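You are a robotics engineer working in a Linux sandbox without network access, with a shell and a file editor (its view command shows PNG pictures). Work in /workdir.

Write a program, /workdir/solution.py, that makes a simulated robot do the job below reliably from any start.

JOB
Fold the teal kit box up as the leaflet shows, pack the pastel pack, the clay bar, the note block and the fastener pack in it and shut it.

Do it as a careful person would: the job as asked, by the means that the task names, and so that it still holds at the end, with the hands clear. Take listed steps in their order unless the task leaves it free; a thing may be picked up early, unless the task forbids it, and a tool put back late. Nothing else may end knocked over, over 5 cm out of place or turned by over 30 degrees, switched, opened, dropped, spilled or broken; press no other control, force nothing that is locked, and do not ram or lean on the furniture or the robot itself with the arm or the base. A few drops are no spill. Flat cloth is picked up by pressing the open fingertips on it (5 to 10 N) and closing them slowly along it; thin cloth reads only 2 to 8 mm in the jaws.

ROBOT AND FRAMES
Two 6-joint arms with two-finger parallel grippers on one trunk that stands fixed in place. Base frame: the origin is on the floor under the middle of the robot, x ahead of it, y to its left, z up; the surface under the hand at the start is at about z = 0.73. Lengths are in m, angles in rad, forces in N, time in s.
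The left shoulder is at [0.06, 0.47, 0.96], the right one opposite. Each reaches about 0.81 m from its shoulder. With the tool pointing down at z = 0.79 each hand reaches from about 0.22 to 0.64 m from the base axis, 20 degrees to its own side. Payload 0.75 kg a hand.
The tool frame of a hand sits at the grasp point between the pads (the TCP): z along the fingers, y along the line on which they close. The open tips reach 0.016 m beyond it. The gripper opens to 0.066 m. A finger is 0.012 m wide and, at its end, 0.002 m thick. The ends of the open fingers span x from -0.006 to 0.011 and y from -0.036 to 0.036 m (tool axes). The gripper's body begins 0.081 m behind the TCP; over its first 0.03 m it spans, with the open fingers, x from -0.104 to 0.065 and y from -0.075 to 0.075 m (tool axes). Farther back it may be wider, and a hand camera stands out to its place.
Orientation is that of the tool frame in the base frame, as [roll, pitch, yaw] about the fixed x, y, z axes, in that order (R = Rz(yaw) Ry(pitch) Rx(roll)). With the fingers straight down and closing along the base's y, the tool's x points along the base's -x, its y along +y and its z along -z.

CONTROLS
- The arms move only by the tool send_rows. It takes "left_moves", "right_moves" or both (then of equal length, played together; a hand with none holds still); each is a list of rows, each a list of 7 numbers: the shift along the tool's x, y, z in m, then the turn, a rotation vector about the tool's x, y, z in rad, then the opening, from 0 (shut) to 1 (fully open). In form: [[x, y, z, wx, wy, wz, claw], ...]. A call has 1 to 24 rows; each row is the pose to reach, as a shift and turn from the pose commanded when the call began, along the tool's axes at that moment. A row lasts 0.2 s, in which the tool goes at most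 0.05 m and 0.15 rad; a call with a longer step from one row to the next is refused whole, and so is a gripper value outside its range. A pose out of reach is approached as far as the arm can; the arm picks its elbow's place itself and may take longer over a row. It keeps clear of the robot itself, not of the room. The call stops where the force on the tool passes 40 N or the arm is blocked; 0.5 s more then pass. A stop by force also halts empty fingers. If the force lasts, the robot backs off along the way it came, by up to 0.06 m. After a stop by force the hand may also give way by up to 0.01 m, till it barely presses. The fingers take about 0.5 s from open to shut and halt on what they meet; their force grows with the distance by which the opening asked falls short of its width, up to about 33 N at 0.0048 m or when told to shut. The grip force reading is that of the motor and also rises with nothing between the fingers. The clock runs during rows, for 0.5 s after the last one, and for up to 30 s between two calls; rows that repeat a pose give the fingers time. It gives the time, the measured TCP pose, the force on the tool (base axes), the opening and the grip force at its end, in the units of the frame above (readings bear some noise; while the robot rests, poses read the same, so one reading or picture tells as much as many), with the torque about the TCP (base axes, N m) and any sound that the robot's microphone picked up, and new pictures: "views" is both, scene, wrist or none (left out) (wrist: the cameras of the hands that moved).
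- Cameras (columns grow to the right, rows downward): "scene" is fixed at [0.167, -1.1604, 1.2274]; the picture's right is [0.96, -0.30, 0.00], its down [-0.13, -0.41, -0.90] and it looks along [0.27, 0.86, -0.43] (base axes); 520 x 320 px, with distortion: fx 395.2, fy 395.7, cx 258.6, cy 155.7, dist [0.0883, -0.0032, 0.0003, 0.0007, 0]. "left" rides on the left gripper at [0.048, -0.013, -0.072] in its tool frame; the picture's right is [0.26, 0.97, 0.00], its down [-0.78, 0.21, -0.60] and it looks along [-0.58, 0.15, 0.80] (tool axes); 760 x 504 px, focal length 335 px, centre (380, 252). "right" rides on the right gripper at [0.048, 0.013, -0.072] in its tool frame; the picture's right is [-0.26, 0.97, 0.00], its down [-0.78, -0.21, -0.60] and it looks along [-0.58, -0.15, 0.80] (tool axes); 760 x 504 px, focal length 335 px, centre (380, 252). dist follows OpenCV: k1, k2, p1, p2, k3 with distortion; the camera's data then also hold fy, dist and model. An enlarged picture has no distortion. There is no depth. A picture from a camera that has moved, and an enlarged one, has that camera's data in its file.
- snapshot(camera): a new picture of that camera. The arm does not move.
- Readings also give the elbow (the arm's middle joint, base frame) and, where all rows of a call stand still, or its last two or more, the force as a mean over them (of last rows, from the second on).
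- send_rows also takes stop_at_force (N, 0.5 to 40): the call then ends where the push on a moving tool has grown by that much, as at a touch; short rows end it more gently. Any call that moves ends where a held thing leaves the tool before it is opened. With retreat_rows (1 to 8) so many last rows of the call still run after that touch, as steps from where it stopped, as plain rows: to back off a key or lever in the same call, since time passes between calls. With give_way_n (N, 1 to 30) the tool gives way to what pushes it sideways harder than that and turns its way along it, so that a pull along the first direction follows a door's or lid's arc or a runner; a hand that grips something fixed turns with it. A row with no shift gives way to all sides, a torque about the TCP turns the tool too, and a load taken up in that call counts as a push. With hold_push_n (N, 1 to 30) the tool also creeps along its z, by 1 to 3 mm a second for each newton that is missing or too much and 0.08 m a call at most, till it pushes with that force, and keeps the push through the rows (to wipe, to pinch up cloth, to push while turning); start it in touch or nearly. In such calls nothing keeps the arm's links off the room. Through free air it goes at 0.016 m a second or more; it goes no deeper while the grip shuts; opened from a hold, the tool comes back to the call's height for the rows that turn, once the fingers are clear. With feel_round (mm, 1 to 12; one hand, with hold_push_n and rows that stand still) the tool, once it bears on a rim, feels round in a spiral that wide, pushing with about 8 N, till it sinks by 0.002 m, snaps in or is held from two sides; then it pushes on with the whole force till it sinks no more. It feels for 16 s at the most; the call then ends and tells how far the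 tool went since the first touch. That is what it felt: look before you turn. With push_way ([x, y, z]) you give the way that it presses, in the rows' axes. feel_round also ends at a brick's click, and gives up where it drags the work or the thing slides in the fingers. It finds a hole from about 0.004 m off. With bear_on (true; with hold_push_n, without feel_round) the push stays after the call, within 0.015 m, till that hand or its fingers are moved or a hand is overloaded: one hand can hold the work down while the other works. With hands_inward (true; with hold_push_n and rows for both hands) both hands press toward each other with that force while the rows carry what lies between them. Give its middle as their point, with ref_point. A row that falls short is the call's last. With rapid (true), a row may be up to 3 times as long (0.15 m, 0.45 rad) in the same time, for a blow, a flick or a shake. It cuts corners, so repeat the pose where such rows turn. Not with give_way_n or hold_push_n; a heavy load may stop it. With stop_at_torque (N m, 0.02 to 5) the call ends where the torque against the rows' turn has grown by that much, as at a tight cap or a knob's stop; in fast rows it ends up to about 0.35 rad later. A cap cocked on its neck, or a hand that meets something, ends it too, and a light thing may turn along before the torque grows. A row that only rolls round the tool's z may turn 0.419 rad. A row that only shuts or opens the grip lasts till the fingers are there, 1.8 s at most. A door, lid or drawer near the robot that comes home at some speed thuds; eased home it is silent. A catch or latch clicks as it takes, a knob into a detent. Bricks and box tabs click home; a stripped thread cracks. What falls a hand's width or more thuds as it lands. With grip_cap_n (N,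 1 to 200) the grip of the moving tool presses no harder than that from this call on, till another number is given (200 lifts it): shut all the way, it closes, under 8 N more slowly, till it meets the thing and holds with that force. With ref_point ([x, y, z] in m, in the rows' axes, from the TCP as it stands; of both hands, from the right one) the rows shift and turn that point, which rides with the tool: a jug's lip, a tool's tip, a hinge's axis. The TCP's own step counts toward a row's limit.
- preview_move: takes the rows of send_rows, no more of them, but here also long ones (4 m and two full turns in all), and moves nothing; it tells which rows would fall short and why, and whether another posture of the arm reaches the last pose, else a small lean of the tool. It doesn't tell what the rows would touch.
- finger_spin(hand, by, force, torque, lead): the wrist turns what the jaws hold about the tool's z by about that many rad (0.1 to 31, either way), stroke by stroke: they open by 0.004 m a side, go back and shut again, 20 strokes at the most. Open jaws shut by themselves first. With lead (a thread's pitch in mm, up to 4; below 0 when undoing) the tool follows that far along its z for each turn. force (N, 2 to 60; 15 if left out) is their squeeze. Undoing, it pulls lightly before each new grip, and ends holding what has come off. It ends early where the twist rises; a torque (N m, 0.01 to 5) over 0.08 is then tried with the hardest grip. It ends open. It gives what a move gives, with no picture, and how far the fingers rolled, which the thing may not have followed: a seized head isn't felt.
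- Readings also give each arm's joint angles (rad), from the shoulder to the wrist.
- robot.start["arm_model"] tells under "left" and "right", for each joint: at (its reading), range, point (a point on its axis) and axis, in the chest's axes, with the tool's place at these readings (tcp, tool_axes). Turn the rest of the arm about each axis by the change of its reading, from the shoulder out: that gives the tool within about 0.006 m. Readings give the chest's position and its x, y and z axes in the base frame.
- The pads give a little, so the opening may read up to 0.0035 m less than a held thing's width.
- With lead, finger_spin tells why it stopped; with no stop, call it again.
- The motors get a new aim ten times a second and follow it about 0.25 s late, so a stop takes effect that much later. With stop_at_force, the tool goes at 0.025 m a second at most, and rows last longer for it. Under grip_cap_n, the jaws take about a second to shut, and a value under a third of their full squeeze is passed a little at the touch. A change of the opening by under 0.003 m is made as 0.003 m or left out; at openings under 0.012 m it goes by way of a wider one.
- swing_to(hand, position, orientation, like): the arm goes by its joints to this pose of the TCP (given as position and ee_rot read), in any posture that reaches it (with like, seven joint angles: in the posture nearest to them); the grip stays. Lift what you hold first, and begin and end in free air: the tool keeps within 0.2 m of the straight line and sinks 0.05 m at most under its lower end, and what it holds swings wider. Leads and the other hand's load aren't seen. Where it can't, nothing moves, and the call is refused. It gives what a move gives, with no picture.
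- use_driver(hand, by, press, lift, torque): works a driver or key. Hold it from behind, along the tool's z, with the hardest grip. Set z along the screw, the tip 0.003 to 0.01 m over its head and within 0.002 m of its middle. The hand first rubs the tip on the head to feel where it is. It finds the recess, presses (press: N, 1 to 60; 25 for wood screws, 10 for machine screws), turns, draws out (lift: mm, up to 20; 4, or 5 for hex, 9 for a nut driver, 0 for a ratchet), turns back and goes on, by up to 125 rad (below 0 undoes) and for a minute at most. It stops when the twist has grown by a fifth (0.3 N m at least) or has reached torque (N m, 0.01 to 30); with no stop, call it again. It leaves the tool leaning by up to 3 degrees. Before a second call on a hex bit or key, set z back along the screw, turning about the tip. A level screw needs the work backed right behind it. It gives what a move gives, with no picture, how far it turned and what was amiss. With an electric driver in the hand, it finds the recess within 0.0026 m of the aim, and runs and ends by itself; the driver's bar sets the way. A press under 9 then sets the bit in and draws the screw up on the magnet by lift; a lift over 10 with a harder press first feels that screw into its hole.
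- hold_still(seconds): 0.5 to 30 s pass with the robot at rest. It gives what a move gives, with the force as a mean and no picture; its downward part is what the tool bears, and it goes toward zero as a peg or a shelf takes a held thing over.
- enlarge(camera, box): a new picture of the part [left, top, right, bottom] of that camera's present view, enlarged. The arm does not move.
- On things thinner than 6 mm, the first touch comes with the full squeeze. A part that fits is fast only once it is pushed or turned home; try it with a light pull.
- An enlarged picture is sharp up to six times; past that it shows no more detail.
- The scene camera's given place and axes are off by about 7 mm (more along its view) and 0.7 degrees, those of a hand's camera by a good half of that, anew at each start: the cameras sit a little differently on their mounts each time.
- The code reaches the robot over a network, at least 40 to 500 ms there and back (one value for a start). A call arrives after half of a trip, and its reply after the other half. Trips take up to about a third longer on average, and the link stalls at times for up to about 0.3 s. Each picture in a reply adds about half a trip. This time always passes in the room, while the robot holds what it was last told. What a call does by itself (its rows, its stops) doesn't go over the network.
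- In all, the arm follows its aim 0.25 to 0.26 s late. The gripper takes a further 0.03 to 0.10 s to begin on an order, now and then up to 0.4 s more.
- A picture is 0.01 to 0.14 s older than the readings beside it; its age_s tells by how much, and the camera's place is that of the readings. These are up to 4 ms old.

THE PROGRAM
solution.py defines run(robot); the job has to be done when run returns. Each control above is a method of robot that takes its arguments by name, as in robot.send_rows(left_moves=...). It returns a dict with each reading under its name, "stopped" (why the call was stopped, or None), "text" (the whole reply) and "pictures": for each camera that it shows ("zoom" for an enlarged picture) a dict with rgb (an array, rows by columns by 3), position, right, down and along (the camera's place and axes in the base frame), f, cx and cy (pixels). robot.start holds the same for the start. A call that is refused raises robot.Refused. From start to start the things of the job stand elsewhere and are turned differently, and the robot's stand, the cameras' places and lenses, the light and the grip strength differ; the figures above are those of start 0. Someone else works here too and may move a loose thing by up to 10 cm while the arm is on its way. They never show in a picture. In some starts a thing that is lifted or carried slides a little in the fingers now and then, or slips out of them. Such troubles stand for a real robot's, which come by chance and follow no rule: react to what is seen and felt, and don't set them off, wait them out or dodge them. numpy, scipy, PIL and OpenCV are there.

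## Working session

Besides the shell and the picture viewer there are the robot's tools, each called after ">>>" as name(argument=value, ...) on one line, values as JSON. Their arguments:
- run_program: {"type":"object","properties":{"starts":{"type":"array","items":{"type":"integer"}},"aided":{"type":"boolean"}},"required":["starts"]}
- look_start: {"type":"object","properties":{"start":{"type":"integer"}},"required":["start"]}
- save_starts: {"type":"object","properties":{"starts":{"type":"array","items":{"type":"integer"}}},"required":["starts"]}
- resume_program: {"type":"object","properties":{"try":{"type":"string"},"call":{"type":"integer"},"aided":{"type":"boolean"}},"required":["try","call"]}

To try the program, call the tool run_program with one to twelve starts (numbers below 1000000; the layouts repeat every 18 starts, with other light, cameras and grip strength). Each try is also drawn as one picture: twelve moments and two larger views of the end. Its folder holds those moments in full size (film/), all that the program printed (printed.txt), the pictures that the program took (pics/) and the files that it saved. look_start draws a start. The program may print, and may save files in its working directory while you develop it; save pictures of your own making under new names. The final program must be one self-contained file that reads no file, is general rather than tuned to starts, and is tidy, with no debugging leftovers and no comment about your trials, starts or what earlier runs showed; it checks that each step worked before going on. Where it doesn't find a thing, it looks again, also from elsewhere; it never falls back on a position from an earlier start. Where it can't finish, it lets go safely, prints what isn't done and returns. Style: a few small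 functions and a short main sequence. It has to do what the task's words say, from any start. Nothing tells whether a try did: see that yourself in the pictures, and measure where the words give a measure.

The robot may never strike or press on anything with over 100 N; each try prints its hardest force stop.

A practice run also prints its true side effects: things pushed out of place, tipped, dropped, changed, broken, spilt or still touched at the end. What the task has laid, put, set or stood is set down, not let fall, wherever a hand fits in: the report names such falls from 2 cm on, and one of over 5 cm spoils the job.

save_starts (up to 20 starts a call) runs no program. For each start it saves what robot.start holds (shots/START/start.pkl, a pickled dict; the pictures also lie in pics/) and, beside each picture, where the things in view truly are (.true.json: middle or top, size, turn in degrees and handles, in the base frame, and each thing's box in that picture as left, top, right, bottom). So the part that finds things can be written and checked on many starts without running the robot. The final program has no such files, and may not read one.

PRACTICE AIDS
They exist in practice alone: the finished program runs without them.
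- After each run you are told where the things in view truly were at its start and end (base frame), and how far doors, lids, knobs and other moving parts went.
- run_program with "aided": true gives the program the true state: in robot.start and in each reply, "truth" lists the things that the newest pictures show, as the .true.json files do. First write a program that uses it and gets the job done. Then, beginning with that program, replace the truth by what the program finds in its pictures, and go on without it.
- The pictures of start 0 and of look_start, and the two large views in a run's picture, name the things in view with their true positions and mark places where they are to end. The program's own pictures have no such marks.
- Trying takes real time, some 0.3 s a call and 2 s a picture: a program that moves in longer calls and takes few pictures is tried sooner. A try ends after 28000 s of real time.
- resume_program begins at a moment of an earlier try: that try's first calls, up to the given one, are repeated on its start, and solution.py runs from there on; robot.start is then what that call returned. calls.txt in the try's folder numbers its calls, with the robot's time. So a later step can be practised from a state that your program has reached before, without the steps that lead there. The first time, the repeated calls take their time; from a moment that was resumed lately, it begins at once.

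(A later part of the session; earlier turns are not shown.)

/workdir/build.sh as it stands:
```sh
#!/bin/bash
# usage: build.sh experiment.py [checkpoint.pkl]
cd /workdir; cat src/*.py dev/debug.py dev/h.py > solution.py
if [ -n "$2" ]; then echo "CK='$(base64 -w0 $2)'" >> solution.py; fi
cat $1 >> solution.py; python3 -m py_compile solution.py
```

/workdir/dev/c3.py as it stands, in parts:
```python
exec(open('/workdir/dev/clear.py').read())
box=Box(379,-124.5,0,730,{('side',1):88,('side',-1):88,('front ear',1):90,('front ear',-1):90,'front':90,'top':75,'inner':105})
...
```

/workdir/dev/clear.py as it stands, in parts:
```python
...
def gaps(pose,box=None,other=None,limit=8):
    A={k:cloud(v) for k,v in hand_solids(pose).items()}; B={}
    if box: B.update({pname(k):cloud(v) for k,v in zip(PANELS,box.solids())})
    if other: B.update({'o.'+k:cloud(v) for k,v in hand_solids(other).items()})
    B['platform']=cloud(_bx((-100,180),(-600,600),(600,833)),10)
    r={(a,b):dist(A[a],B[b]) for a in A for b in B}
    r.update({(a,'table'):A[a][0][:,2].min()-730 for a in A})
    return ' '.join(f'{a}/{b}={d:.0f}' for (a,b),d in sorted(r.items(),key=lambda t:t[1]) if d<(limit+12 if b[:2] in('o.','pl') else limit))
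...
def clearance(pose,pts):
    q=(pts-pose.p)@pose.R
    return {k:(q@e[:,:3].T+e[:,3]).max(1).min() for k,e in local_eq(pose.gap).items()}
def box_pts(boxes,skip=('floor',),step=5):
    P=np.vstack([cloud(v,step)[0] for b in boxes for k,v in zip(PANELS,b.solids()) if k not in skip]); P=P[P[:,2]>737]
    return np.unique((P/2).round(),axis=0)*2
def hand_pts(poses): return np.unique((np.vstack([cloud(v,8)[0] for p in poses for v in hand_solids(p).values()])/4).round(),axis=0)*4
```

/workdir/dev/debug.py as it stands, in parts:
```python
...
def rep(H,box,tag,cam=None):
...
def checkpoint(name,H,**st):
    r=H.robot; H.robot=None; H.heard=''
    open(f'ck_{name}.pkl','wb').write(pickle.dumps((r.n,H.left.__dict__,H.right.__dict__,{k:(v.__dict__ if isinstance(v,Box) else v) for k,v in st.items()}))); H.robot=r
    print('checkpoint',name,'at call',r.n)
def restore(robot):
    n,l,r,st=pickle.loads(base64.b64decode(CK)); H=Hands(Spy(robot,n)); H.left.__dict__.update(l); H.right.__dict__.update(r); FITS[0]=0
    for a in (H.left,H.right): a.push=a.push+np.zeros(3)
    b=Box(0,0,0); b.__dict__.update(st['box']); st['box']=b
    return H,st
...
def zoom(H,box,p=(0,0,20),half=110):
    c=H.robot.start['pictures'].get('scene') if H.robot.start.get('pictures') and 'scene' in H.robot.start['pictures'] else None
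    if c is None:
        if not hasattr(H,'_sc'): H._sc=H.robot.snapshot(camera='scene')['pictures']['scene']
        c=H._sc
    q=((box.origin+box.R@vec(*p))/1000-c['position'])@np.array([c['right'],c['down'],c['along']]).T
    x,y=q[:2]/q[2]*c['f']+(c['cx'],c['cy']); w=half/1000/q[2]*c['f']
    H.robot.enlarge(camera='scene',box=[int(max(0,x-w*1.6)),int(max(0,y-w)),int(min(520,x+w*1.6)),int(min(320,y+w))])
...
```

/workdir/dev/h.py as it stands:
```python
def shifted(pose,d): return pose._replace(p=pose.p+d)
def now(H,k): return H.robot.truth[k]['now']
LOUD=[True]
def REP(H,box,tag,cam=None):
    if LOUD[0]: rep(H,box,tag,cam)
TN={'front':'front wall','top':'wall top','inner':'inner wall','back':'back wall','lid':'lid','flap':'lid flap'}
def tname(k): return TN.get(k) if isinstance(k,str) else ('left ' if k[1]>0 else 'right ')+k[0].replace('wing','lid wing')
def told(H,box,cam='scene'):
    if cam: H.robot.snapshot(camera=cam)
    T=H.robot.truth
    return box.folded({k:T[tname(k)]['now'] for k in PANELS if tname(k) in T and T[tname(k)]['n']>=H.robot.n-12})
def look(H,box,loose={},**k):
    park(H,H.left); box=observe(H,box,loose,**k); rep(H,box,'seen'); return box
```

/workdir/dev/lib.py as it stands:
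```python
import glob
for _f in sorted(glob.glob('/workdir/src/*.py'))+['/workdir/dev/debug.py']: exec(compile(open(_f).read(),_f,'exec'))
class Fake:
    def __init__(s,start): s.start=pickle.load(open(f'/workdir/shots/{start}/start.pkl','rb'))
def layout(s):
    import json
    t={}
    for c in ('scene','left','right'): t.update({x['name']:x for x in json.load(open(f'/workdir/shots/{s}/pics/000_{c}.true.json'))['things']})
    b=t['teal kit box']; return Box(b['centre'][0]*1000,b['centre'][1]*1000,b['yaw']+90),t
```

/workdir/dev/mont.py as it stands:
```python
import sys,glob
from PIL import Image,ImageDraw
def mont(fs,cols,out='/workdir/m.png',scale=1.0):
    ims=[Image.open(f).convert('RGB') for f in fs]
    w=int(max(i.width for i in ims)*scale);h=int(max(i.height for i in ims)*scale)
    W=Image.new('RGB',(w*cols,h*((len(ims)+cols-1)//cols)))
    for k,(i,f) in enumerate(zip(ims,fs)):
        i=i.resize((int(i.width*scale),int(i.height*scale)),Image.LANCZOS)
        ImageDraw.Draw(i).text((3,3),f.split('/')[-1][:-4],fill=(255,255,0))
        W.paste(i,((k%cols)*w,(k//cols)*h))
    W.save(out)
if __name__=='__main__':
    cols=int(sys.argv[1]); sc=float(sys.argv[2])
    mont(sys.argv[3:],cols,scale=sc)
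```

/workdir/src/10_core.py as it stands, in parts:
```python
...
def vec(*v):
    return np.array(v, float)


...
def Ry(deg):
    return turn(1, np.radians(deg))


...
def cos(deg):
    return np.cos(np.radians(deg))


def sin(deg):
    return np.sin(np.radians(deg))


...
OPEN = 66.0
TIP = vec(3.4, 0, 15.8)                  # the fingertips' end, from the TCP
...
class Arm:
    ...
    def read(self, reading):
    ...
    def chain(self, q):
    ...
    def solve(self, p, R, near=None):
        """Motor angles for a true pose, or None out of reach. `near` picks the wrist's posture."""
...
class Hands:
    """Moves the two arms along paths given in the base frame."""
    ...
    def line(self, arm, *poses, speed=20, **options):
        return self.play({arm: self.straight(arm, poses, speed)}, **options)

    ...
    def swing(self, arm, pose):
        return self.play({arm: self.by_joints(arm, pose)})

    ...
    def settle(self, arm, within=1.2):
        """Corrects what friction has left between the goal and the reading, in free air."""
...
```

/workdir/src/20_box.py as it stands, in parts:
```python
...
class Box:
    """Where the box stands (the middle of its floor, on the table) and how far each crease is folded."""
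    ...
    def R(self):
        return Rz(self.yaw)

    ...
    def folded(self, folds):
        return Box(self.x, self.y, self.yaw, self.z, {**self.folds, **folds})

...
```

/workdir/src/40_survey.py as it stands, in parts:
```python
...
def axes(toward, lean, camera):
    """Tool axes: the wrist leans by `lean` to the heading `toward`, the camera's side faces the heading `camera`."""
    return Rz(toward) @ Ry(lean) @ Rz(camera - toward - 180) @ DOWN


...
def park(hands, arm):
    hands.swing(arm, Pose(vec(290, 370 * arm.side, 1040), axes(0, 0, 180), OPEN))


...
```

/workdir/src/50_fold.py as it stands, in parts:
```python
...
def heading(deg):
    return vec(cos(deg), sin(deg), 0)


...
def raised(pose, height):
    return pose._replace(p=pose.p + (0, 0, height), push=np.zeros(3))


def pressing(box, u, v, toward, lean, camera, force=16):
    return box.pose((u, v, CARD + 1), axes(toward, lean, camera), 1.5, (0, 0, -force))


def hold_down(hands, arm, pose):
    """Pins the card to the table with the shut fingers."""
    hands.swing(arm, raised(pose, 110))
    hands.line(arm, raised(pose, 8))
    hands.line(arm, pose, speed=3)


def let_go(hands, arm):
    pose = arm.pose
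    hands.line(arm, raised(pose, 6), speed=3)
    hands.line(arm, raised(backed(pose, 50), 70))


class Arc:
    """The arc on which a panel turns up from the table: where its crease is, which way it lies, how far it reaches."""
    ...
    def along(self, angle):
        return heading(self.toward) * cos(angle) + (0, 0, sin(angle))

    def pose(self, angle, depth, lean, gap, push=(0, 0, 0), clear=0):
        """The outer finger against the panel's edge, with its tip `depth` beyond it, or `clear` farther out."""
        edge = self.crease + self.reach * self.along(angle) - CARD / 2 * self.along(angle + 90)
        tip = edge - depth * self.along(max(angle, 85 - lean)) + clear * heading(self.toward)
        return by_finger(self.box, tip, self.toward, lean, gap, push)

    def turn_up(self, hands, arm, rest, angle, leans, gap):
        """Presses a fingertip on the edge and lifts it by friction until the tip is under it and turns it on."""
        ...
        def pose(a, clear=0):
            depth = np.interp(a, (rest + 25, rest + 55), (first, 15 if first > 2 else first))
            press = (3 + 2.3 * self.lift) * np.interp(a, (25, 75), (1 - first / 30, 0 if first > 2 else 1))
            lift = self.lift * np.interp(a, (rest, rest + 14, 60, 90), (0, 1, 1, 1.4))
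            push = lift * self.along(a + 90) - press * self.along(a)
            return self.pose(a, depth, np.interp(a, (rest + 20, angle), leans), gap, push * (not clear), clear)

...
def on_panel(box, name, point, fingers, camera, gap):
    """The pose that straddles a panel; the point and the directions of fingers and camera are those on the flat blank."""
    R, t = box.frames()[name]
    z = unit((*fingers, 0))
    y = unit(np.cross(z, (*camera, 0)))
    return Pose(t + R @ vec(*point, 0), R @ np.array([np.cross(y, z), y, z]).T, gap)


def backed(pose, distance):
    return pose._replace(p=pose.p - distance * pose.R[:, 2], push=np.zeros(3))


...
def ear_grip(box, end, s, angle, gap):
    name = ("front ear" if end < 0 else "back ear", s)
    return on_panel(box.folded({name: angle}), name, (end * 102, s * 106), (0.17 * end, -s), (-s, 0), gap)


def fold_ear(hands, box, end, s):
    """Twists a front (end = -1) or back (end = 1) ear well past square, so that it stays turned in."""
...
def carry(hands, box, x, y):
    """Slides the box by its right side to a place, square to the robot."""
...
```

View /workdir/m.png

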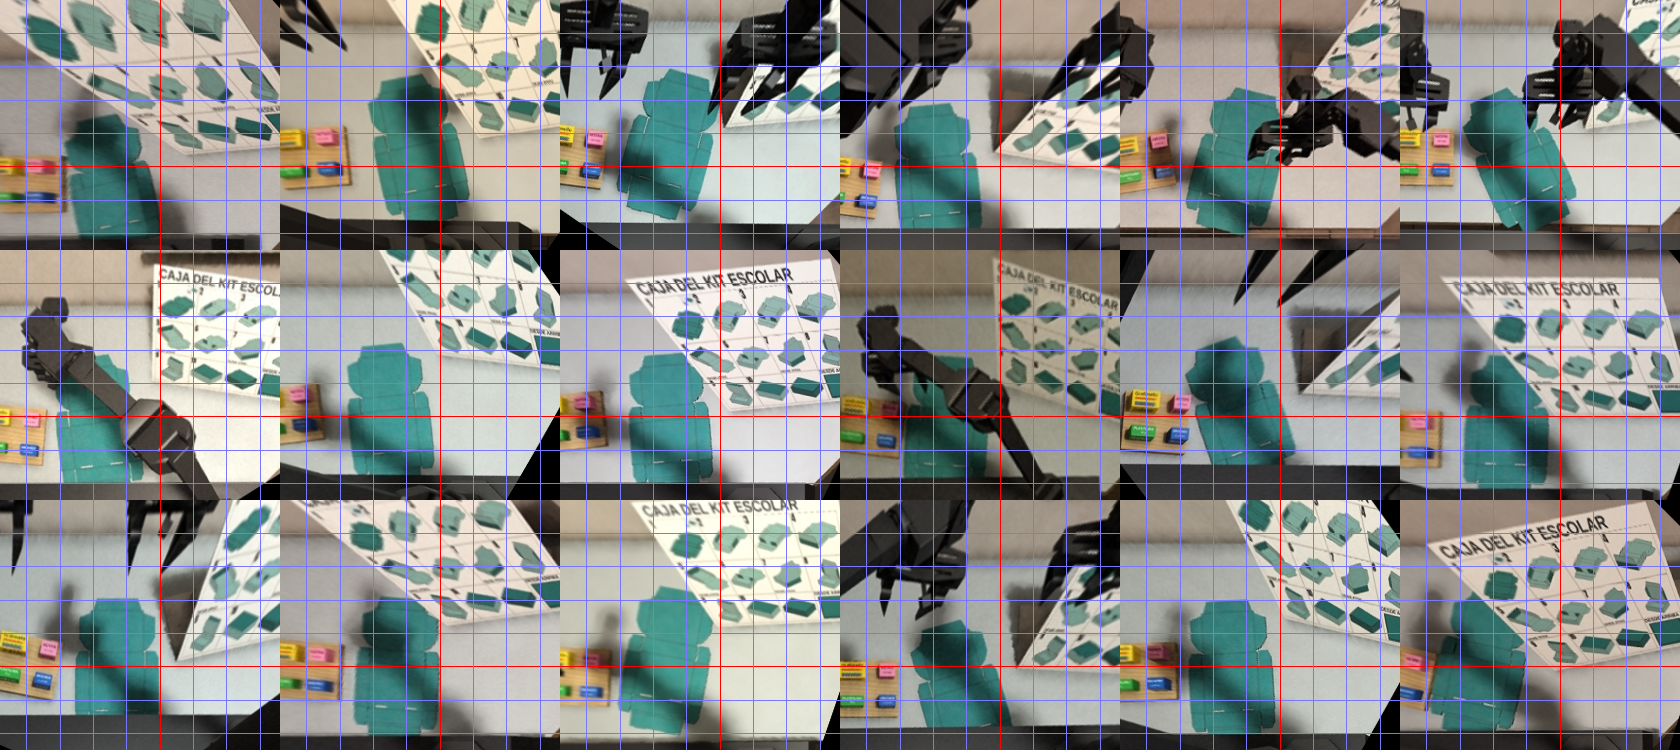

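```bash
cd /workdir
python3 - <<'E'
s=open('/workdir/src/50_fold.py').read()
s=s.replace("(0.17 * end, -s), (-s, 0), gap)","(0.17 * end, -s), (end * s, 0), gap)")
open('/workdir/src/50_fold.py','w').write(s)
E
cat >> dev/clear.py <<'E'
H=Hands(Fake(7)); L,Rr=H.left,H.right
def reach(arm,poses):
    """least elbow margin along the poses (None: unreachable)"""
    q=None; m=9
    for p in poses:
        q2=arm.solve(p.p,p.R,q)
        if q2 is None or (q is not None and np.abs(q2-q).max()>1.2): return None
        q=q2; m=min(m,q[2])
    return m
def span(arm,p): return np.linalg.norm(p.p-p.R@(TIP+vec(0,0,199.8))-arm.shoulder)
def arm_pts(arm,poses):
    out=[hand_pts(poses)]
    ring=np.array([(a,b,c) for a in(-1,0,1) for b in(-1,0,1) for c in(-1,0,1) if a or b or c]); ring=ring/np.linalg.norm(ring,axis=1)[:,None]*32
    for p in poses:
        q=arm.solve(p.p,p.R)
        if q is None: continue
        pts=arm.chain(q)[2]
        out.append((pts[2]+np.linspace(0,1,12)[:,None,None]*(pts[4]-pts[2])+ring).reshape(-1,3))
    return np.vstack(out)
def room(P):
    """clearance of points from table, platform, easel keep-out"""
    return dict(table=P[:,2].min()-730,plat=np.maximum(P[:,0]-180,P[:,2]-833).min(),easel=np.max([P[:,1]+265,(390+.35*(P[:,2]-730)-P[:,0])*.94,P[:,2]-1000],0).min())
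from scipy.spatial import cKDTree
def fmt(d,lim=99): return ' '.join(f'{k}={v:.0f}' for k,v in sorted(d.items(),key=lambda t:t[1]) if v<lim)
LOCKED={('side',1):89,('side',-1):89,('front ear',1):89,('front ear',-1):89,'front':89,'top':86,'inner':94}
E
cat > dev/c4.py <<'E'
exec(open('/workdir/dev/clear.py').read())
for Y in (-125,-165):
  box=Box(310,Y,0,730,LOCKED); rp=[]
  for s in (1,-1):
    ps=[backed(ear_grip(box,1,s,-13,26),80)]+[ear_grip(box,1,s,a,0) for a in np.linspace(-13,149,10)]+[backed(ear_grip(box,1,s,90,22),80)]
    print(s,reach(Rr,ps),max(span(Rr,p) for p in ps).round(),fmt(room(hand_pts(ps))),[gaps(p,box.folded({('back ear',s):149})) for p in ps[-2:-1]])
    rp.append(ps)
  T=[cKDTree(arm_pts(Rr,ps)) for ps in rp]; B=box_pts([box]); res=[]
  for u,v,z in [(-63,v,47) for v in (50,25,0)]+[(u,v,4) for u in (-30,-15) for v in (15,-5)]:
    for toward in (90,105,120,135):
      for lean in (30,40,48):
        for cam in range(0,360,30):
          p=box.pose((u,v,z),axes(toward,lean,cam),1.5)
          if reach(L,[p]) is None or span(L,p)>590: continue
          P=arm_pts(L,[p]); r=room(P); Bq=B[np.linalg.norm(B-p.p,axis=1)>14]
          c=min(clearance(p,Bq).values()); d=[t.query(P)[0].min() for t in T]
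          if c>2 and r['plat']>10 and r['table']>-1: res.append((round(min(d)),u,v,toward,lean,cam,round(c),round(r['plat']),round(span(L,p))))
  for r in sorted(res)[::-1][:10]: print(r)
  print('floor'); 
  for r in [r for r in sorted(res)[::-1] if r[1]>-60][:5]: print(r)
E
time python3 dev/c4.py
```

```text
1 1.0485782325163773 552.0 table=26 plat=95 ['f+/LBE=-1 f-/LBE=-1 f+/LS=0']
-1 1.8403211924824534 413.0 easel=-3 table=26 plat=72 ['f+/RBE=-1 f-/RBE=-1 f+/RS=1']
(0, -15, 15, 135, 30, 180, 3, 20, 530)
(0, -15, 15, 120, 30, 180, 8, 28, 522)
(0, -15, 15, 105, 40, 90, 4, 20, 494)
(0, -15, 15, 105, 30, 270, 8, 24, 518)
(0, -15, 15, 105, 30, 180, 8, 40, 522)
(0, -15, 15, 105, 30, 150, 3, 40, 523)
(0, -15, 15, 105, 30, 120, 3, 28, 523)
(0, -15, 15, 105, 30, 90, 9, 24, 523)
(0, -15, 15, 105, 30, 60, 4, 23, 522)
(0, -15, 15, 90, 40, 90, 6, 40, 506)
floor
(0, -15, 15, 135, 30, 180, 3, 20, 530)
(0, -15, 15, 120, 30, 180, 8, 28, 522)
(0, -15, 15, 105, 40, 90, 4, 20, 494)
(0, -15, 15, 105, 30, 270, 8, 24, 518)
(0, -15, 15, 105, 30, 180, 8, 40, 522)
1 1.2750493390105722 520.0 table=26 plat=95 easel=97 ['f+/LBE=-1 f-/LBE=-1 f+/LS=0']
-1 1.9472476899094702 388.0 easel=-38 table=26 plat=72 ['f+/RBE=-1 f-/RBE=-1 f+/RS=1']
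(0, -15, 15, 135, 30, 180, 3, 20, 568)
(0, -15, 15, 120, 30, 180, 8, 28, 559)
(0, -15, 15, 105, 40, 90, 4, 20, 531)
(0, -15, 15, 105, 30, 270, 8, 24, 555)
(0, -15, 15, 105, 30, 180, 8, 40, 558)
(0, -15, 15, 105, 30, 150, 3, 40, 560)
(0, -15, 15, 105, 30, 120, 3, 28, 560)
(0, -15, 15, 105, 30, 90, 9, 24, 560)
(0, -15, 15, 105, 30, 60, 4, 23, 559)
(0, -15, 15, 90, 40, 90, 6, 40, 541)
floor
(0, -15, 15, 135, 30, 180, 3, 20, 568)
(0, -15, 15, 120, 30, 180, 8, 28, 559)
(0, -15, 15, 105, 40, 90, 4, 20, 531)
(0, -15, 15, 105, 30, 270, 8, 24, 555)
(0, -15, 15, 105, 30, 180, 8, 40, 558)
real	0m23.386s
user	0m23.297s
sys	0m0.080s
```

```bash
cd /workdir && cat > dev/c4.py <<'E'
exec(open('/workdir/dev/clear.py').read())
for X,Y in ((310,-165),):
  box=Box(X,Y,0,730,LOCKED); rp=[]
  for s in (1,-1):
    ps=[backed(ear_grip(box,1,s,-13,26),60)]+[ear_grip(box,1,s,a,0) for a in np.linspace(-13,149,10)]+[backed(ear_grip(box,1,s,90,22),60)]
    rp.append(ps)
  T=[cKDTree(arm_pts(Rr,ps)) for ps in rp]; B=box_pts([box]); res=[]
  for u,v,z in [(-63,v,49) for v in (60,30,0,-30)]+[(u,v,4) for u,v in ((170,93),(200,93),(200,60),(190,20))]:
    for toward in (90,105,120,135,150):
      for lean in (32,40,48):
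        for cam in range(0,360,30):
          p=box.pose((u,v,z),axes(toward,lean,cam),1.5)
          if reach(L,[p]) is None or span(L,p)>594: continue
          P=arm_pts(L,[p]); r=room(P); Bq=B[np.linalg.norm(B-p.p,axis=1)>14]
          c=min(clearance(p,Bq).values()); d=[t.query(P)[0].min() for t in T]
          if c>-1 and r['plat']>8 and r['table']>-1: res.append((round(min(d)),u,v,toward,lean,cam,round(c),round(r['plat']),round(span(L,p))))
  for r in [r for r in sorted(res)[::-1] if r[1]<-60][:8]: print(r)
  print('floor'); 
  for r in [r for r in sorted(res)[::-1] if r[1]>-60][:8]: print(r)
E
time python3 dev/c4.py
```

```text
(0, -63, 60, 105, 32, 0, 7, 11, 490)
(0, -63, 60, 90, 48, 210, 3, 12, 457)
(0, -63, 60, 90, 48, 120, 3, 15, 459)
(0, -63, 60, 90, 40, 210, 5, 15, 475)
(0, -63, 60, 90, 40, 120, 4, 16, 478)
(0, -63, 60, 90, 40, 30, 5, 12, 475)
(0, -63, 60, 90, 40, 0, 6, 11, 474)
(0, -63, 60, 90, 32, 270, 6, 11, 495)
floor
(16, 200, 93, 105, 48, 210, 68, 129, 570)
(12, 200, 93, 105, 48, 180, 64, 129, 571)
(8, 200, 93, 120, 48, 240, 42, 125, 553)
(8, 200, 93, 120, 48, 210, 51, 126, 554)
(7, 170, 93, 90, 48, 270, 46, 134, 572)
(4, 200, 93, 120, 48, 300, 29, 126, 551)
(4, 200, 93, 120, 40, 270, 28, 126, 570)
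(4, 200, 93, 120, 40, 210, 52, 126, 572)
real	0m11.559s
user	0m11.632s
sys	0m0.067s
```

```bash
cd /workdir && cat > dev/c4.py <<'E'
exec(open('/workdir/dev/clear.py').read())
def eg(box,end,s,angle,gap,tilt,r):
    name=("back ear",s)
    return on_panel(box.folded({name: angle}), name, (end*r, s*106), (tilt*end,-s), (end*s,0), gap)
for tilt,r in ((0.17,102),(0.17,92),(0,92),(-0.15,88)):
  box=Box(285,-160,0,730,LOCKED); s=1
  ps=[backed(eg(box,1,s,-13,26,tilt,r),60)]+[eg(box,1,s,a,0,tilt,r) for a in np.linspace(-13,149,12)]+[backed(eg(box,1,s,90,22,tilt,r),60)]
  T=cKDTree(arm_pts(Rr,ps)); B=box_pts([box]); res=[]
  print(tilt,r,gaps(ps[-2],box.folded({('back ear',s):149})))
  for u,v,z in [(u,v,4) for u,v in ((190,100),(205,97),(215,70))]:
    for toward in (80,95,110,125):
      for lean in (38,43,48):
        for cam in range(120,320,20):
          p=box.pose((u,v,z),axes(toward,lean,cam),1.5)
          if reach(L,[p]) is None or span(L,p)>590: continue
          P=arm_pts(L,[p]); rm=room(P)
          if rm['table']>-1: res.append((round(T.query(P)[0].min()),u,v,toward,lean,cam,round(span(L,p))))
  for r in sorted(res)[::-1][:5]: print(r)
E
time python3 dev/c4.py
```

```text
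0.17 102 f+/LBE=-1 f-/LBE=-1 f+/LS=0
(30, 205, 97, 95, 48, 180, 567)
(28, 205, 97, 95, 43, 180, 575)
(27, 205, 97, 95, 48, 200, 567)
(25, 205, 97, 95, 48, 280, 563)
(25, 205, 97, 95, 43, 260, 572)
0.17 92 f+/LS=-3 f+/LBE=-1 f-/LBE=-1 f-/LS=5
(24, 205, 97, 95, 48, 280, 563)
(24, 205, 97, 95, 48, 200, 567)
(23, 205, 97, 95, 48, 180, 567)
(20, 205, 97, 110, 48, 200, 543)
(20, 205, 97, 95, 43, 180, 575)
0 92 f+/LBE=-1 f-/LBE=-1 f+/LS=-1 f-/LS=7
(29, 205, 97, 95, 48, 180, 567)
(28, 205, 97, 95, 43, 180, 575)
(26, 205, 97, 95, 48, 200, 567)
(23, 205, 97, 95, 48, 280, 563)
(22, 205, 97, 110, 48, 200, 543)
-0.15 88 f+/LBE=-1 f-/LBE=-1 f+/LS=-1 f-/LS=6
(23, 205, 97, 95, 48, 180, 567)
(21, 205, 97, 95, 43, 180, 575)
(18, 205, 97, 95, 48, 200, 567)
(17, 205, 97, 95, 48, 280, 563)
(16, 205, 97, 110, 48, 200, 543)
real	0m5.454s
user	0m5.529s
sys	0m0.060s
```

```bash
cd /workdir
cat > dev/e22.py <<'E'
def run(robot):
    H,st=restore(robot); box=st['box']; L,Rr=H.left,H.right; LOUD[0]=False
    box=Box(372.5,-125,0,box.z,{**box.folds,'front':89,'top':85,'inner':94})
    box=look(H,box); box=carry(H,box,310,-100); park(H,Rr)
    hold_down(H,L,pressing(box,200,95,95,43,180,12))
    for s in (1,-1): fold_ear(H,box,1,s); rep(H,box,'ear','right')
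    let_go(H,L); box=box.folded({('back ear',s):88 for s in (1,-1)})
    box=look(H,box); park(H,Rr)
    checkpoint('backears',H,box=box); LOUD[0]=True
    hold_down(H,L,pressing(box,-15,12,100,32,90,20))
    pose=Arc(box,(66.5,-93),0,153,260).turn_up(H,Rr,0,93,(5,5),OPEN)
    rep(H,box,'up','right'); zoom(H,box,(50,0,60),160)
    checkpoint('backup',H,box=box)
E
./build.sh dev/e22.py runs/042_start7/ck_rolled.pkl
```

```text
(no output)
```

>>> resume_program(try="042_start7", call=289, aided=true)

```text
start 7: the program ran to its end; ended at 820 s after 71 calls; force stops 0; side effects: kit box is still touched; picture: runs/043_start7/film.png
truly, at the start (base frame, m): teal kit box middle [0.335, -0.153, 0.731], turned -84.0 degrees; pastel pack middle [0.423, 0.202, 0.747], turned -82.0 degrees; teal kit box inside top [0.337, -0.152, 0.733], turned -84.0 degrees; clay bar middle [0.333, 0.19, 0.748], turned -82.0 degrees; note block middle [0.436, 0.1, 0.747], turned -82.0 degrees; fastener pack middle [0.347, 0.088, 0.748], turned -82.0 degrees; school goods board middle [0.384, 0.151, 0.734], turned -82.0 degrees; teal kit box left front ear middle [0.235, -0.06, 0.731], turned to -0.0 degrees (shut 90.0, open 0.0); teal kit box left side middle [0.325, -0.05, 0.731], turned to 0.0 degrees (shut 90.0, open 0.0); teal kit box front wall middle [0.248, -0.162, 0.731], turned to -0.0 degrees (shut 90.0, open 0.0); teal kit box wall top middle [0.223, -0.164, 0.731], turned to -0.0 degrees (shut 90.0, open 0.0); teal kit box inner wall middle [0.198, -0.167, 0.731], turned to -0.0 degrees (shut 90.0, open 0.0); teal kit box left back ear middle [0.412, -0.041, 0.731], turned to 0.0 degrees (shut 90.0, open 0.0); teal kit box left lid wing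 middle [0.499, -0.042, 0.731], turned to 0.0 degrees (shut 90.0, open 0.0); teal kit box back wall middle [0.423, -0.143, 0.731], turned to -0.0 degrees (shut 90.0, open 0.0); teal kit box right front ear middle [0.256, -0.265, 0.731], turned to -0.0 degrees (shut 90.0, open 0.0)
truly, at the end (base frame, m): teal kit box middle [0.305, -0.101, 0.731], turned -91.0 degrees; pastel pack middle [0.423, 0.202, 0.747], turned -82.0 degrees; teal kit box inside top [0.306, -0.101, 0.733], turned -91.0 degrees; clay bar middle [0.333, 0.19, 0.748], turned -82.0 degrees; note block middle [0.436, 0.1, 0.747], turned -82.0 degrees; fastener pack middle [0.347, 0.088, 0.748], turned -82.0 degrees; teal kit box inner wall middle [0.245, -0.1, 0.754], turned to 93.7 degrees (shut 90.0, open 0.0); teal kit box front wall middle [0.238, -0.1, 0.753], turned to 89.3 degrees (shut 90.0, open 0.0); teal kit box wall top middle [0.241, -0.1, 0.775], turned to 85.4 degrees (shut 90.0, open 0.0); teal kit box left side middle [0.306, -0.02, 0.753], turned to 91.7 degrees (shut 90.0, open 0.0); teal kit box right front ear middle [0.24, -0.154, 0.753], turned to 89.6 degrees (shut 90.0, open 0.0); teal kit box left back ear middle [0.369, -0.046, 0.752], turned to 89.1 degrees (shut 90.0, open 0.0); teal kit box right side middle [0.303, -0.182, 0.753], turned to 90.8 degrees (shut 90.0, open 0.0); teal kit box back wall middle [0.393, -0.103, 0.731], turned to 0.1 degrees (shut 90.0, open 0.0); teal kit box right back ear middle [0.367, -0.159, 0.752], turned to 90.0 degrees (shut 90.0, open 0.0); teal kit box lid middle [0.476, -0.104, 0.732], turned to -0.1 degrees (shut 90.0, open 0.0)
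truly, parts that move: teal kit box left front ear turns from 90 (shut) to 0 (open) degrees: -0 at the start, -27.1 to 148.9 on the way, 89.6 at the end; teal kit box left side turns from 90 (shut) to 0 (open) degrees: 0 at the start, 0 to 145.7 on the way, 91.7 at the end; teal kit box front wall turns from 90 (shut) to 0 (open) degrees: -0 at the start, -0.1 to 90.7 on the way, 89.3 at the end; teal kit box wall top turns from 90 (shut) to 0 (open) degrees: -0 at the start, -4.4 to 98.4 on the way, 85.4 at the end; teal kit box inner wall turns from 90 (shut) to 0 (open) degrees: -0 at the start, -6.5 to 109.8 on the way, 93.7 at the end; teal kit box left back ear turns from 90 (shut) to 0 (open) degrees: 0 at the start, -27.1 to 149.3 on the way, 89.1 at the end; teal kit box left lid wing turns from 90 (shut) to 0 (open) degrees: 0 at the start, -0.1 to 0.5 on the way, 0 at the end; teal kit box back wall turns from 90 (shut) to 0 (open) degrees: -0 at the start, -1.5 to 0.7 on the way, 0.1 at the end
  fit1: 374.3 -125.2 -0.2 front=89~1 top=85~3 inner=94~3 LS=91~1 LFE=88~3 LBE=-12~2 RS=90~1 RFE=88~3 RBE=-12~1 n=280/353
[296] seen: front=89 inner=94 LBE=-12 LFE=90 LS=89 RBE=-13 RFE=90 RS=89 top=85 box(-6 -2 1 y0 t0)
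[324] ear: LBE=89 LS=92 box(-3 -5 1 y0 t0) |l 199 93 3 e -1 -2 -1 F -4 3 17 w0.6 g0 |r 64 55 103 e 1 0 -1 F 2 0 -4 w21.8 g0
[338] ear: RBE=90 RS=91 box(-5 0 1 y-1 t0) |l 199 93 3 e -1 -2 -1 F -2 2 16 w0.6 g0 |r 63 -55 105 e -0 1 0 F 0 0 -4 w21.8 g0
  fit2: 310.4 -98.1 -0.9 front=90~1 top=85~3 inner=94~3 LS=93~1 LFE=88~3 LBE=89~2 RS=92~1 RFE=87~2 RBE=88~3 n=258/357
[347] seen:  box(-6 -2 -0 y-0 t0)
checkpoint backears at call 348
[355] preload:  box(-5 -3 -0 y-0 t0) |l -17 11 5 e -2 -1 1 F -3 9 30 w2.2 g0 |r 189 -94 4 e 2 -1 1 F 14 3 1 w65.9 g1
[357] turned:  box(-5 -3 -0 y-0 t0) |l -17 11 5 e -2 -1 1 F -3 7 28 w2.2 g0
[358] up:  box(-5 -3 -0 y-0 t0) |l -17 11 5 e -2 -1 1 F -3 7 28 w2.2 g0
checkpoint backup at call 360
```

```bash
cd /workdir && ls runs/043_start7/pics | tail -12; tail -16 runs/043_start7/calls.txt | cut -c1-200; python3 dev/mont.py 2 1 $(ls runs/043_start7/pics/*.png | tail -3)
```

```text
398_right.json
398_right.png
401_right.json
401_right.png
411_scene.json
411_scene.png
412_right.json
412_right.png
413_scene.json
413_scene.png
414_zoom.json
414_zoom.png
345 789.0 s send_rows
346 790.3 s send_rows
347 790.7 s snapshot
348 794.9 s send_rows
349 799.5 s send_rows
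350 801.5 s send_rows
351 803.1 s send_rows
352 807.2 s send_rows
353 808.9 s send_rows
354 810.7 s send_rows
355 812.4 s send_rows
356 817.2 s send_rows
357 817.6 s snapshot
358 818.3 s snapshot
359 818.9 s snapshot
360 819.6 s enlarge
```

View /workdir/m.png

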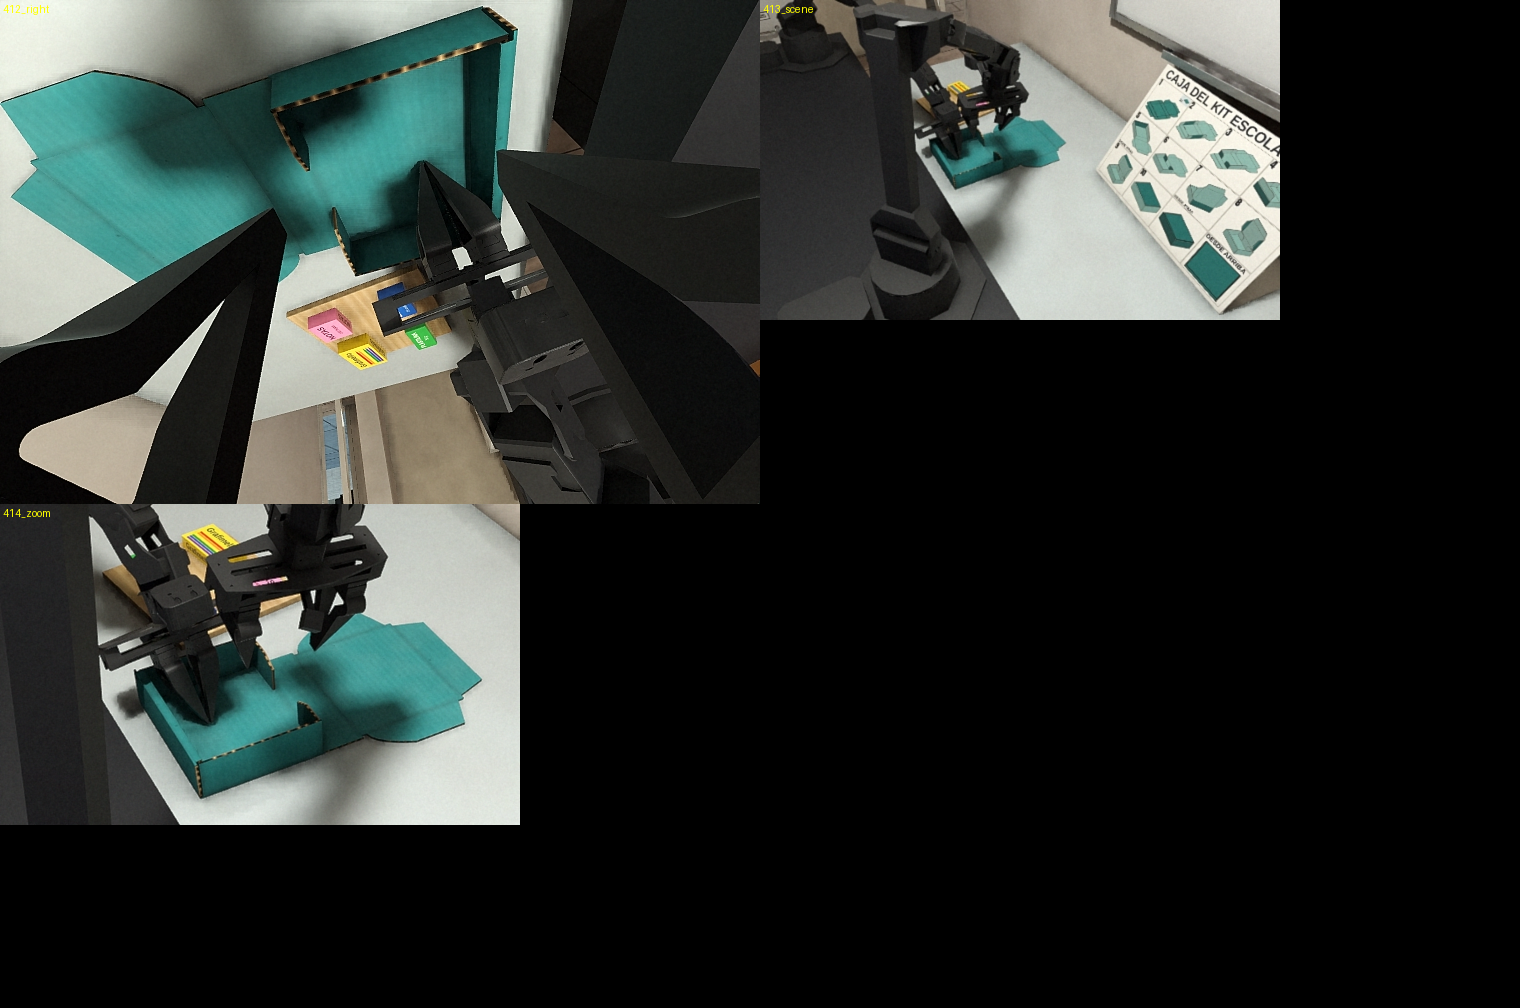

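```bash
cd /workdir && cat > dev/e23.py <<'E'
def run(robot):
    H,st=restore(robot); box=st['box']; L,Rr=H.left,H.right
    hold_down(H,L,pressing(box,-15,12,100,32,90,20))
    arc=Arc(box,(66.5,-93),0,154,260)
    start=arc.pose(0,0,10,40,clear=5)
    H.swing(Rr,raised(start,70)); H.line(Rr,raised(start,7)); H.settle(Rr)
    H.line(Rr,start._replace(push=vec(0,0,-3)),speed=2); rep(H,box,'down')
    H.line(Rr,arc.pose(0,0,10,40,(-12,0,-3)),speed=1.5); rep(H,box,'pre','right')
    for a in (0.5,1.5,3,6,12,20):
        H.line(Rr,arc.pose(a,0,10,40,2*arc.along(a+90)-12*arc.along(a)),speed=4); rep(H,box,f'a{a}','right')
    for a,d,f in ((30,4,8),(40,9,4),(50,14,2),(65,15,0),(80,15,0),(92,15,0)):
        H.line(Rr,arc.pose(a,d,10,40,2*arc.along(a+90)-f*arc.along(a)),speed=10); rep(H,box,f'a{a}','right')
    zoom(H,box,(50,0,60),160)
    checkpoint('backup',H,box=box)
E
./build.sh dev/e23.py runs/043_start7/ck_backears.pkl
```

```text
(no output)
```

>>> resume_program(try="043_start7", call=348, aided=true)

```text
start 7: the program ran to its end; ended at 841 s after 34 calls; force stops 0; side effects: kit box is still touched; picture: runs/044_start7/film.png
truly, at the start (base frame, m): teal kit box middle [0.335, -0.153, 0.731], turned -84.0 degrees; pastel pack middle [0.423, 0.202, 0.747], turned -82.0 degrees; teal kit box inside top [0.337, -0.152, 0.733], turned -84.0 degrees; clay bar middle [0.333, 0.19, 0.748], turned -82.0 degrees; note block middle [0.436, 0.1, 0.747], turned -82.0 degrees; fastener pack middle [0.347, 0.088, 0.748], turned -82.0 degrees; school goods board middle [0.384, 0.151, 0.734], turned -82.0 degrees; teal kit box left front ear middle [0.235, -0.06, 0.731], turned to -0.0 degrees (shut 90.0, open 0.0); teal kit box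 left side middle [0.325, -0.05, 0.731], turned to 0.0 degrees (shut 90.0, open 0.0); teal kit box front wall middle [0.248, -0.162, 0.731], turned to -0.0 degrees (shut 90.0, open 0.0); teal kit box wall top middle [0.223, -0.164, 0.731], turned to -0.0 degrees (shut 90.0, open 0.0); teal kit box inner wall middle [0.198, -0.167, 0.731], turned to -0.0 degrees (shut 90.0, open 0.0); teal kit box left back ear middle [0.412, -0.041, 0.731], turned to 0.0 degrees (shut 90.0, open 0.0); teal kit box left lid wing middle [0.499, -0.042, 0.731], turned to 0.0 degrees (shut 90.0, open 0.0); teal kit box back wall middle [0.423, -0.143, 0.731], turned to -0.0 degrees (shut 90.0, open 0.0); teal kit box right front ear middle [0.256, -0.265, 0.731], turned to -0.0 degrees (shut 90.0, open 0.0)
truly, at the end (base frame, m): teal kit box middle [0.305, -0.102, 0.731], turned -91.0 degrees; pastel pack middle [0.423, 0.202, 0.747], turned -82.0 degrees; teal kit box inside top [0.306, -0.102, 0.733], turned -91.0 degrees; clay bar middle [0.333, 0.19, 0.748], turned -82.0 degrees; note block middle [0.436, 0.1, 0.747], turned -82.0 degrees; fastener pack middle [0.347, 0.088, 0.748], turned -82.0 degrees; teal kit box inner wall middle [0.245, -0.101, 0.754], turned to 93.7 degrees (shut 90.0, open 0.0); teal kit box front wall middle [0.238, -0.101, 0.753], turned to 89.3 degrees (shut 90.0, open 0.0); teal kit box wall top middle [0.241, -0.101, 0.775], turned to 85.3 degrees (shut 90.0, open 0.0); teal kit box left side middle [0.306, -0.021, 0.753], turned to 91.7 degrees (shut 90.0, open 0.0); teal kit box right front ear middle [0.241, -0.155, 0.753], turned to 89.6 degrees (shut 90.0, open 0.0); teal kit box left back ear middle [0.369, -0.047, 0.752], turned to 89.1 degrees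 (shut 90.0, open 0.0); teal kit box right side middle [0.304, -0.183, 0.753], turned to 90.8 degrees (shut 90.0, open 0.0); teal kit box back wall middle [0.393, -0.104, 0.731], turned to 0.1 degrees (shut 90.0, open 0.0); teal kit box right back ear middle [0.367, -0.16, 0.752], turned to 90.0 degrees (shut 90.0, open 0.0); teal kit box lid middle [0.476, -0.105, 0.732], turned to -0.1 degrees (shut 90.0, open 0.0)
truly, parts that move: teal kit box left front ear turns from 90 (shut) to 0 (open) degrees: -0 at the start, -0 to -0 on the way, -0 at the end; teal kit box left side turns from 90 (shut) to 0 (open) degrees: 0 at the start, 0 to 91.8 on the way, 91.7 at the end; teal kit box front wall turns from 90 (shut) to 0 (open) degrees: -0 at the start, -0 to 89.3 on the way, 89.3 at the end; teal kit box wall top turns from 90 (shut) to 0 (open) degrees: -0 at the start, -0 to 85.4 on the way, 85.3 at the end; teal kit box inner wall turns from 90 (shut) to 0 (open) degrees: -0 at the start, -0 to 93.7 on the way, 93.7 at the end; teal kit box left back ear turns from 90 (shut) to 0 (open) degrees: 0 at the start, 0 to 89.1 on the way, 89.1 at the end; teal kit box left lid wing turns from 90 (shut) to 0 (open) degrees: 0 at the start, -0.1 to 0.3 on the way, 0.1 at the end; teal kit box back wall turns from 90 (shut) to 0 (open) degrees: -0 at the start, -1.5 to 0.5 on the way, 0.1 at the end
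[354] down: front=89 inner=94 LS=92 RBE=90? RFE=90 RS=91 top=85 box(-5 -3 -0 y-0 t0) |l -15 11 5 e 0 -1 1 F -1 6 28 w1.9 g0 |r 207 -93 5 e 1 1 1 F -5 -3 6 w39.4 g0
[356] pre: LBE=89 box(-5 -4 -0 y-0 t0) |l -15 11 5 e -0 -1 1 F -1 5 30 w1.9 g0 |r 201 -94 5 e 1 -0 1 F 16 -0 1 w41.3 g5
[358] a0.5:  box(-5 -4 -0 y-0 t0) |l -15 11 5 e -0 -1 1 F -0 4 27 w1.9 g0 |r 195 -92 8 e -6 1 3 F 10 -1 3 w40.0 g1
[360] a1.5:  box(-5 -4 -0 y-0 t0) |l -15 11 5 e -0 -1 1 F -0 3 28 w1.9 g0 |r 179 -79 8 e -21 15 1 F 4 1 -2 w39.7 g0
[362] a3:  box(-5 -4 -0 y-0 t0) |l -15 11 5 e -0 -1 1 F -1 4 28 w1.9 g0 |r 176 -76 8 e -25 18 -3 F 9 5 -1 w39.7 g0
[364] a6:  box(-5 -4 -0 y-0 t0) |l -15 11 5 e -0 -1 1 F -1 3 27 w1.9 g0 |r 172 -79 9 e -28 15 -10 F 4 2 -5 w39.7 g0
[366] a12:  box(-5 -4 -0 y-0 t0) |l -15 10 5 e -0 -2 1 F -1 4 27 w1.9 g0 |r 170 -78 26 e -28 16 -10 F 9 5 -4 w39.7 g0
[368] a20:  box(-5 -4 -0 y-0 t0) |l -15 10 5 e -0 -2 1 F -1 4 27 w1.9 g0 |r 164 -79 44 e -28 15 -12 F 8 4 -3 w39.7 g0
[370] a30:  box(-5 -4 -0 y-0 t0) |l -15 10 5 e -0 -2 1 F -0 3 26 w1.9 g0 |r 159 -82 67 e -21 12 -9 F 9 5 -2 w39.7 g0
[372] a40:  box(-5 -4 -0 y-0 t0) |l -15 10 5 e -0 -2 1 F -1 3 27 w1.9 g0 |r 152 -87 89 e -11 7 -4 F 8 4 -2 w39.7 g0
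[374] a50:  box(-5 -4 -0 y-0 t0) |l -15 10 5 e -0 -2 1 F -1 4 27 w1.9 g0 |r 138 -90 105 e -5 4 -3 F 8 4 -2 w39.7 g0
[376] a65:  box(-5 -4 -0 y-0 t0) |l -15 10 5 e -0 -2 1 F -1 3 27 w1.9 g0
[378] a80:  box(-5 -4 -0 y-0 t0) |l -15 10 5 e -0 -2 1 F -2 5 27 w1.9 g0
[380] a92:  box(-5 -4 -0 y-0 t0) |l -15 10 5 e -0 -2 1 F -1 4 27 w1.9 g0
checkpoint backup at call 382
```

```bash
cd /workdir && cat > dev/e23.py <<'E'
def run(robot):
    H,st=restore(robot); box=st['box']; L,Rr=H.left,H.right
    hold_down(H,L,pressing(box,-15,12,100,32,90,20))
    def pose(a,depth=0,press=0,lift=0,clear=0,down=0,gap=40):
        along,normal=vec(cos(a),0,sin(a)),vec(-sin(a),0,cos(a)); toward=np.interp(a,(10,50),(-21,0))
        R=axes(toward,8,toward-90); y=R[:,1]*np.sign(R[0,1])
        edge=vec(66.5,-95,1.5)+(152.2+clear)*along-1.5*normal
        return box.pose(edge-depth*R[:,2]*-1-y*gap/2,R,gap,lift*normal-press*(Ry(-a)@heading(-21))-(0,0,down))
    start=pose(0,clear=5)
    H.swing(Rr,raised(start,70)); H.line(Rr,raised(start,7)); H.settle(Rr)
    H.line(Rr,pose(0,clear=5,down=3),speed=2); rep(H,box,'down')
    H.line(Rr,pose(0,0,11,down=3),speed=1.5); rep(H,box,'pre','right')
    for a in (0.5,3,10,20):
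        H.line(Rr,pose(a,0,11,a/10),speed=4); rep(H,box,f'a{a}','right')
    for a,d,f in ((30,4,8),(40,9,4),(50,14,2),(65,15,0),(80,15,0),(92,15,0)):
        H.line(Rr,pose(a,d,f,2),speed=10); rep(H,box,f'a{a}','right')
    zoom(H,box,(50,0,60),160)
    checkpoint('backup',H,box=box)
E
./build.sh dev/e23.py runs/043_start7/ck_backears.pkl
```

```text
(no output)
```

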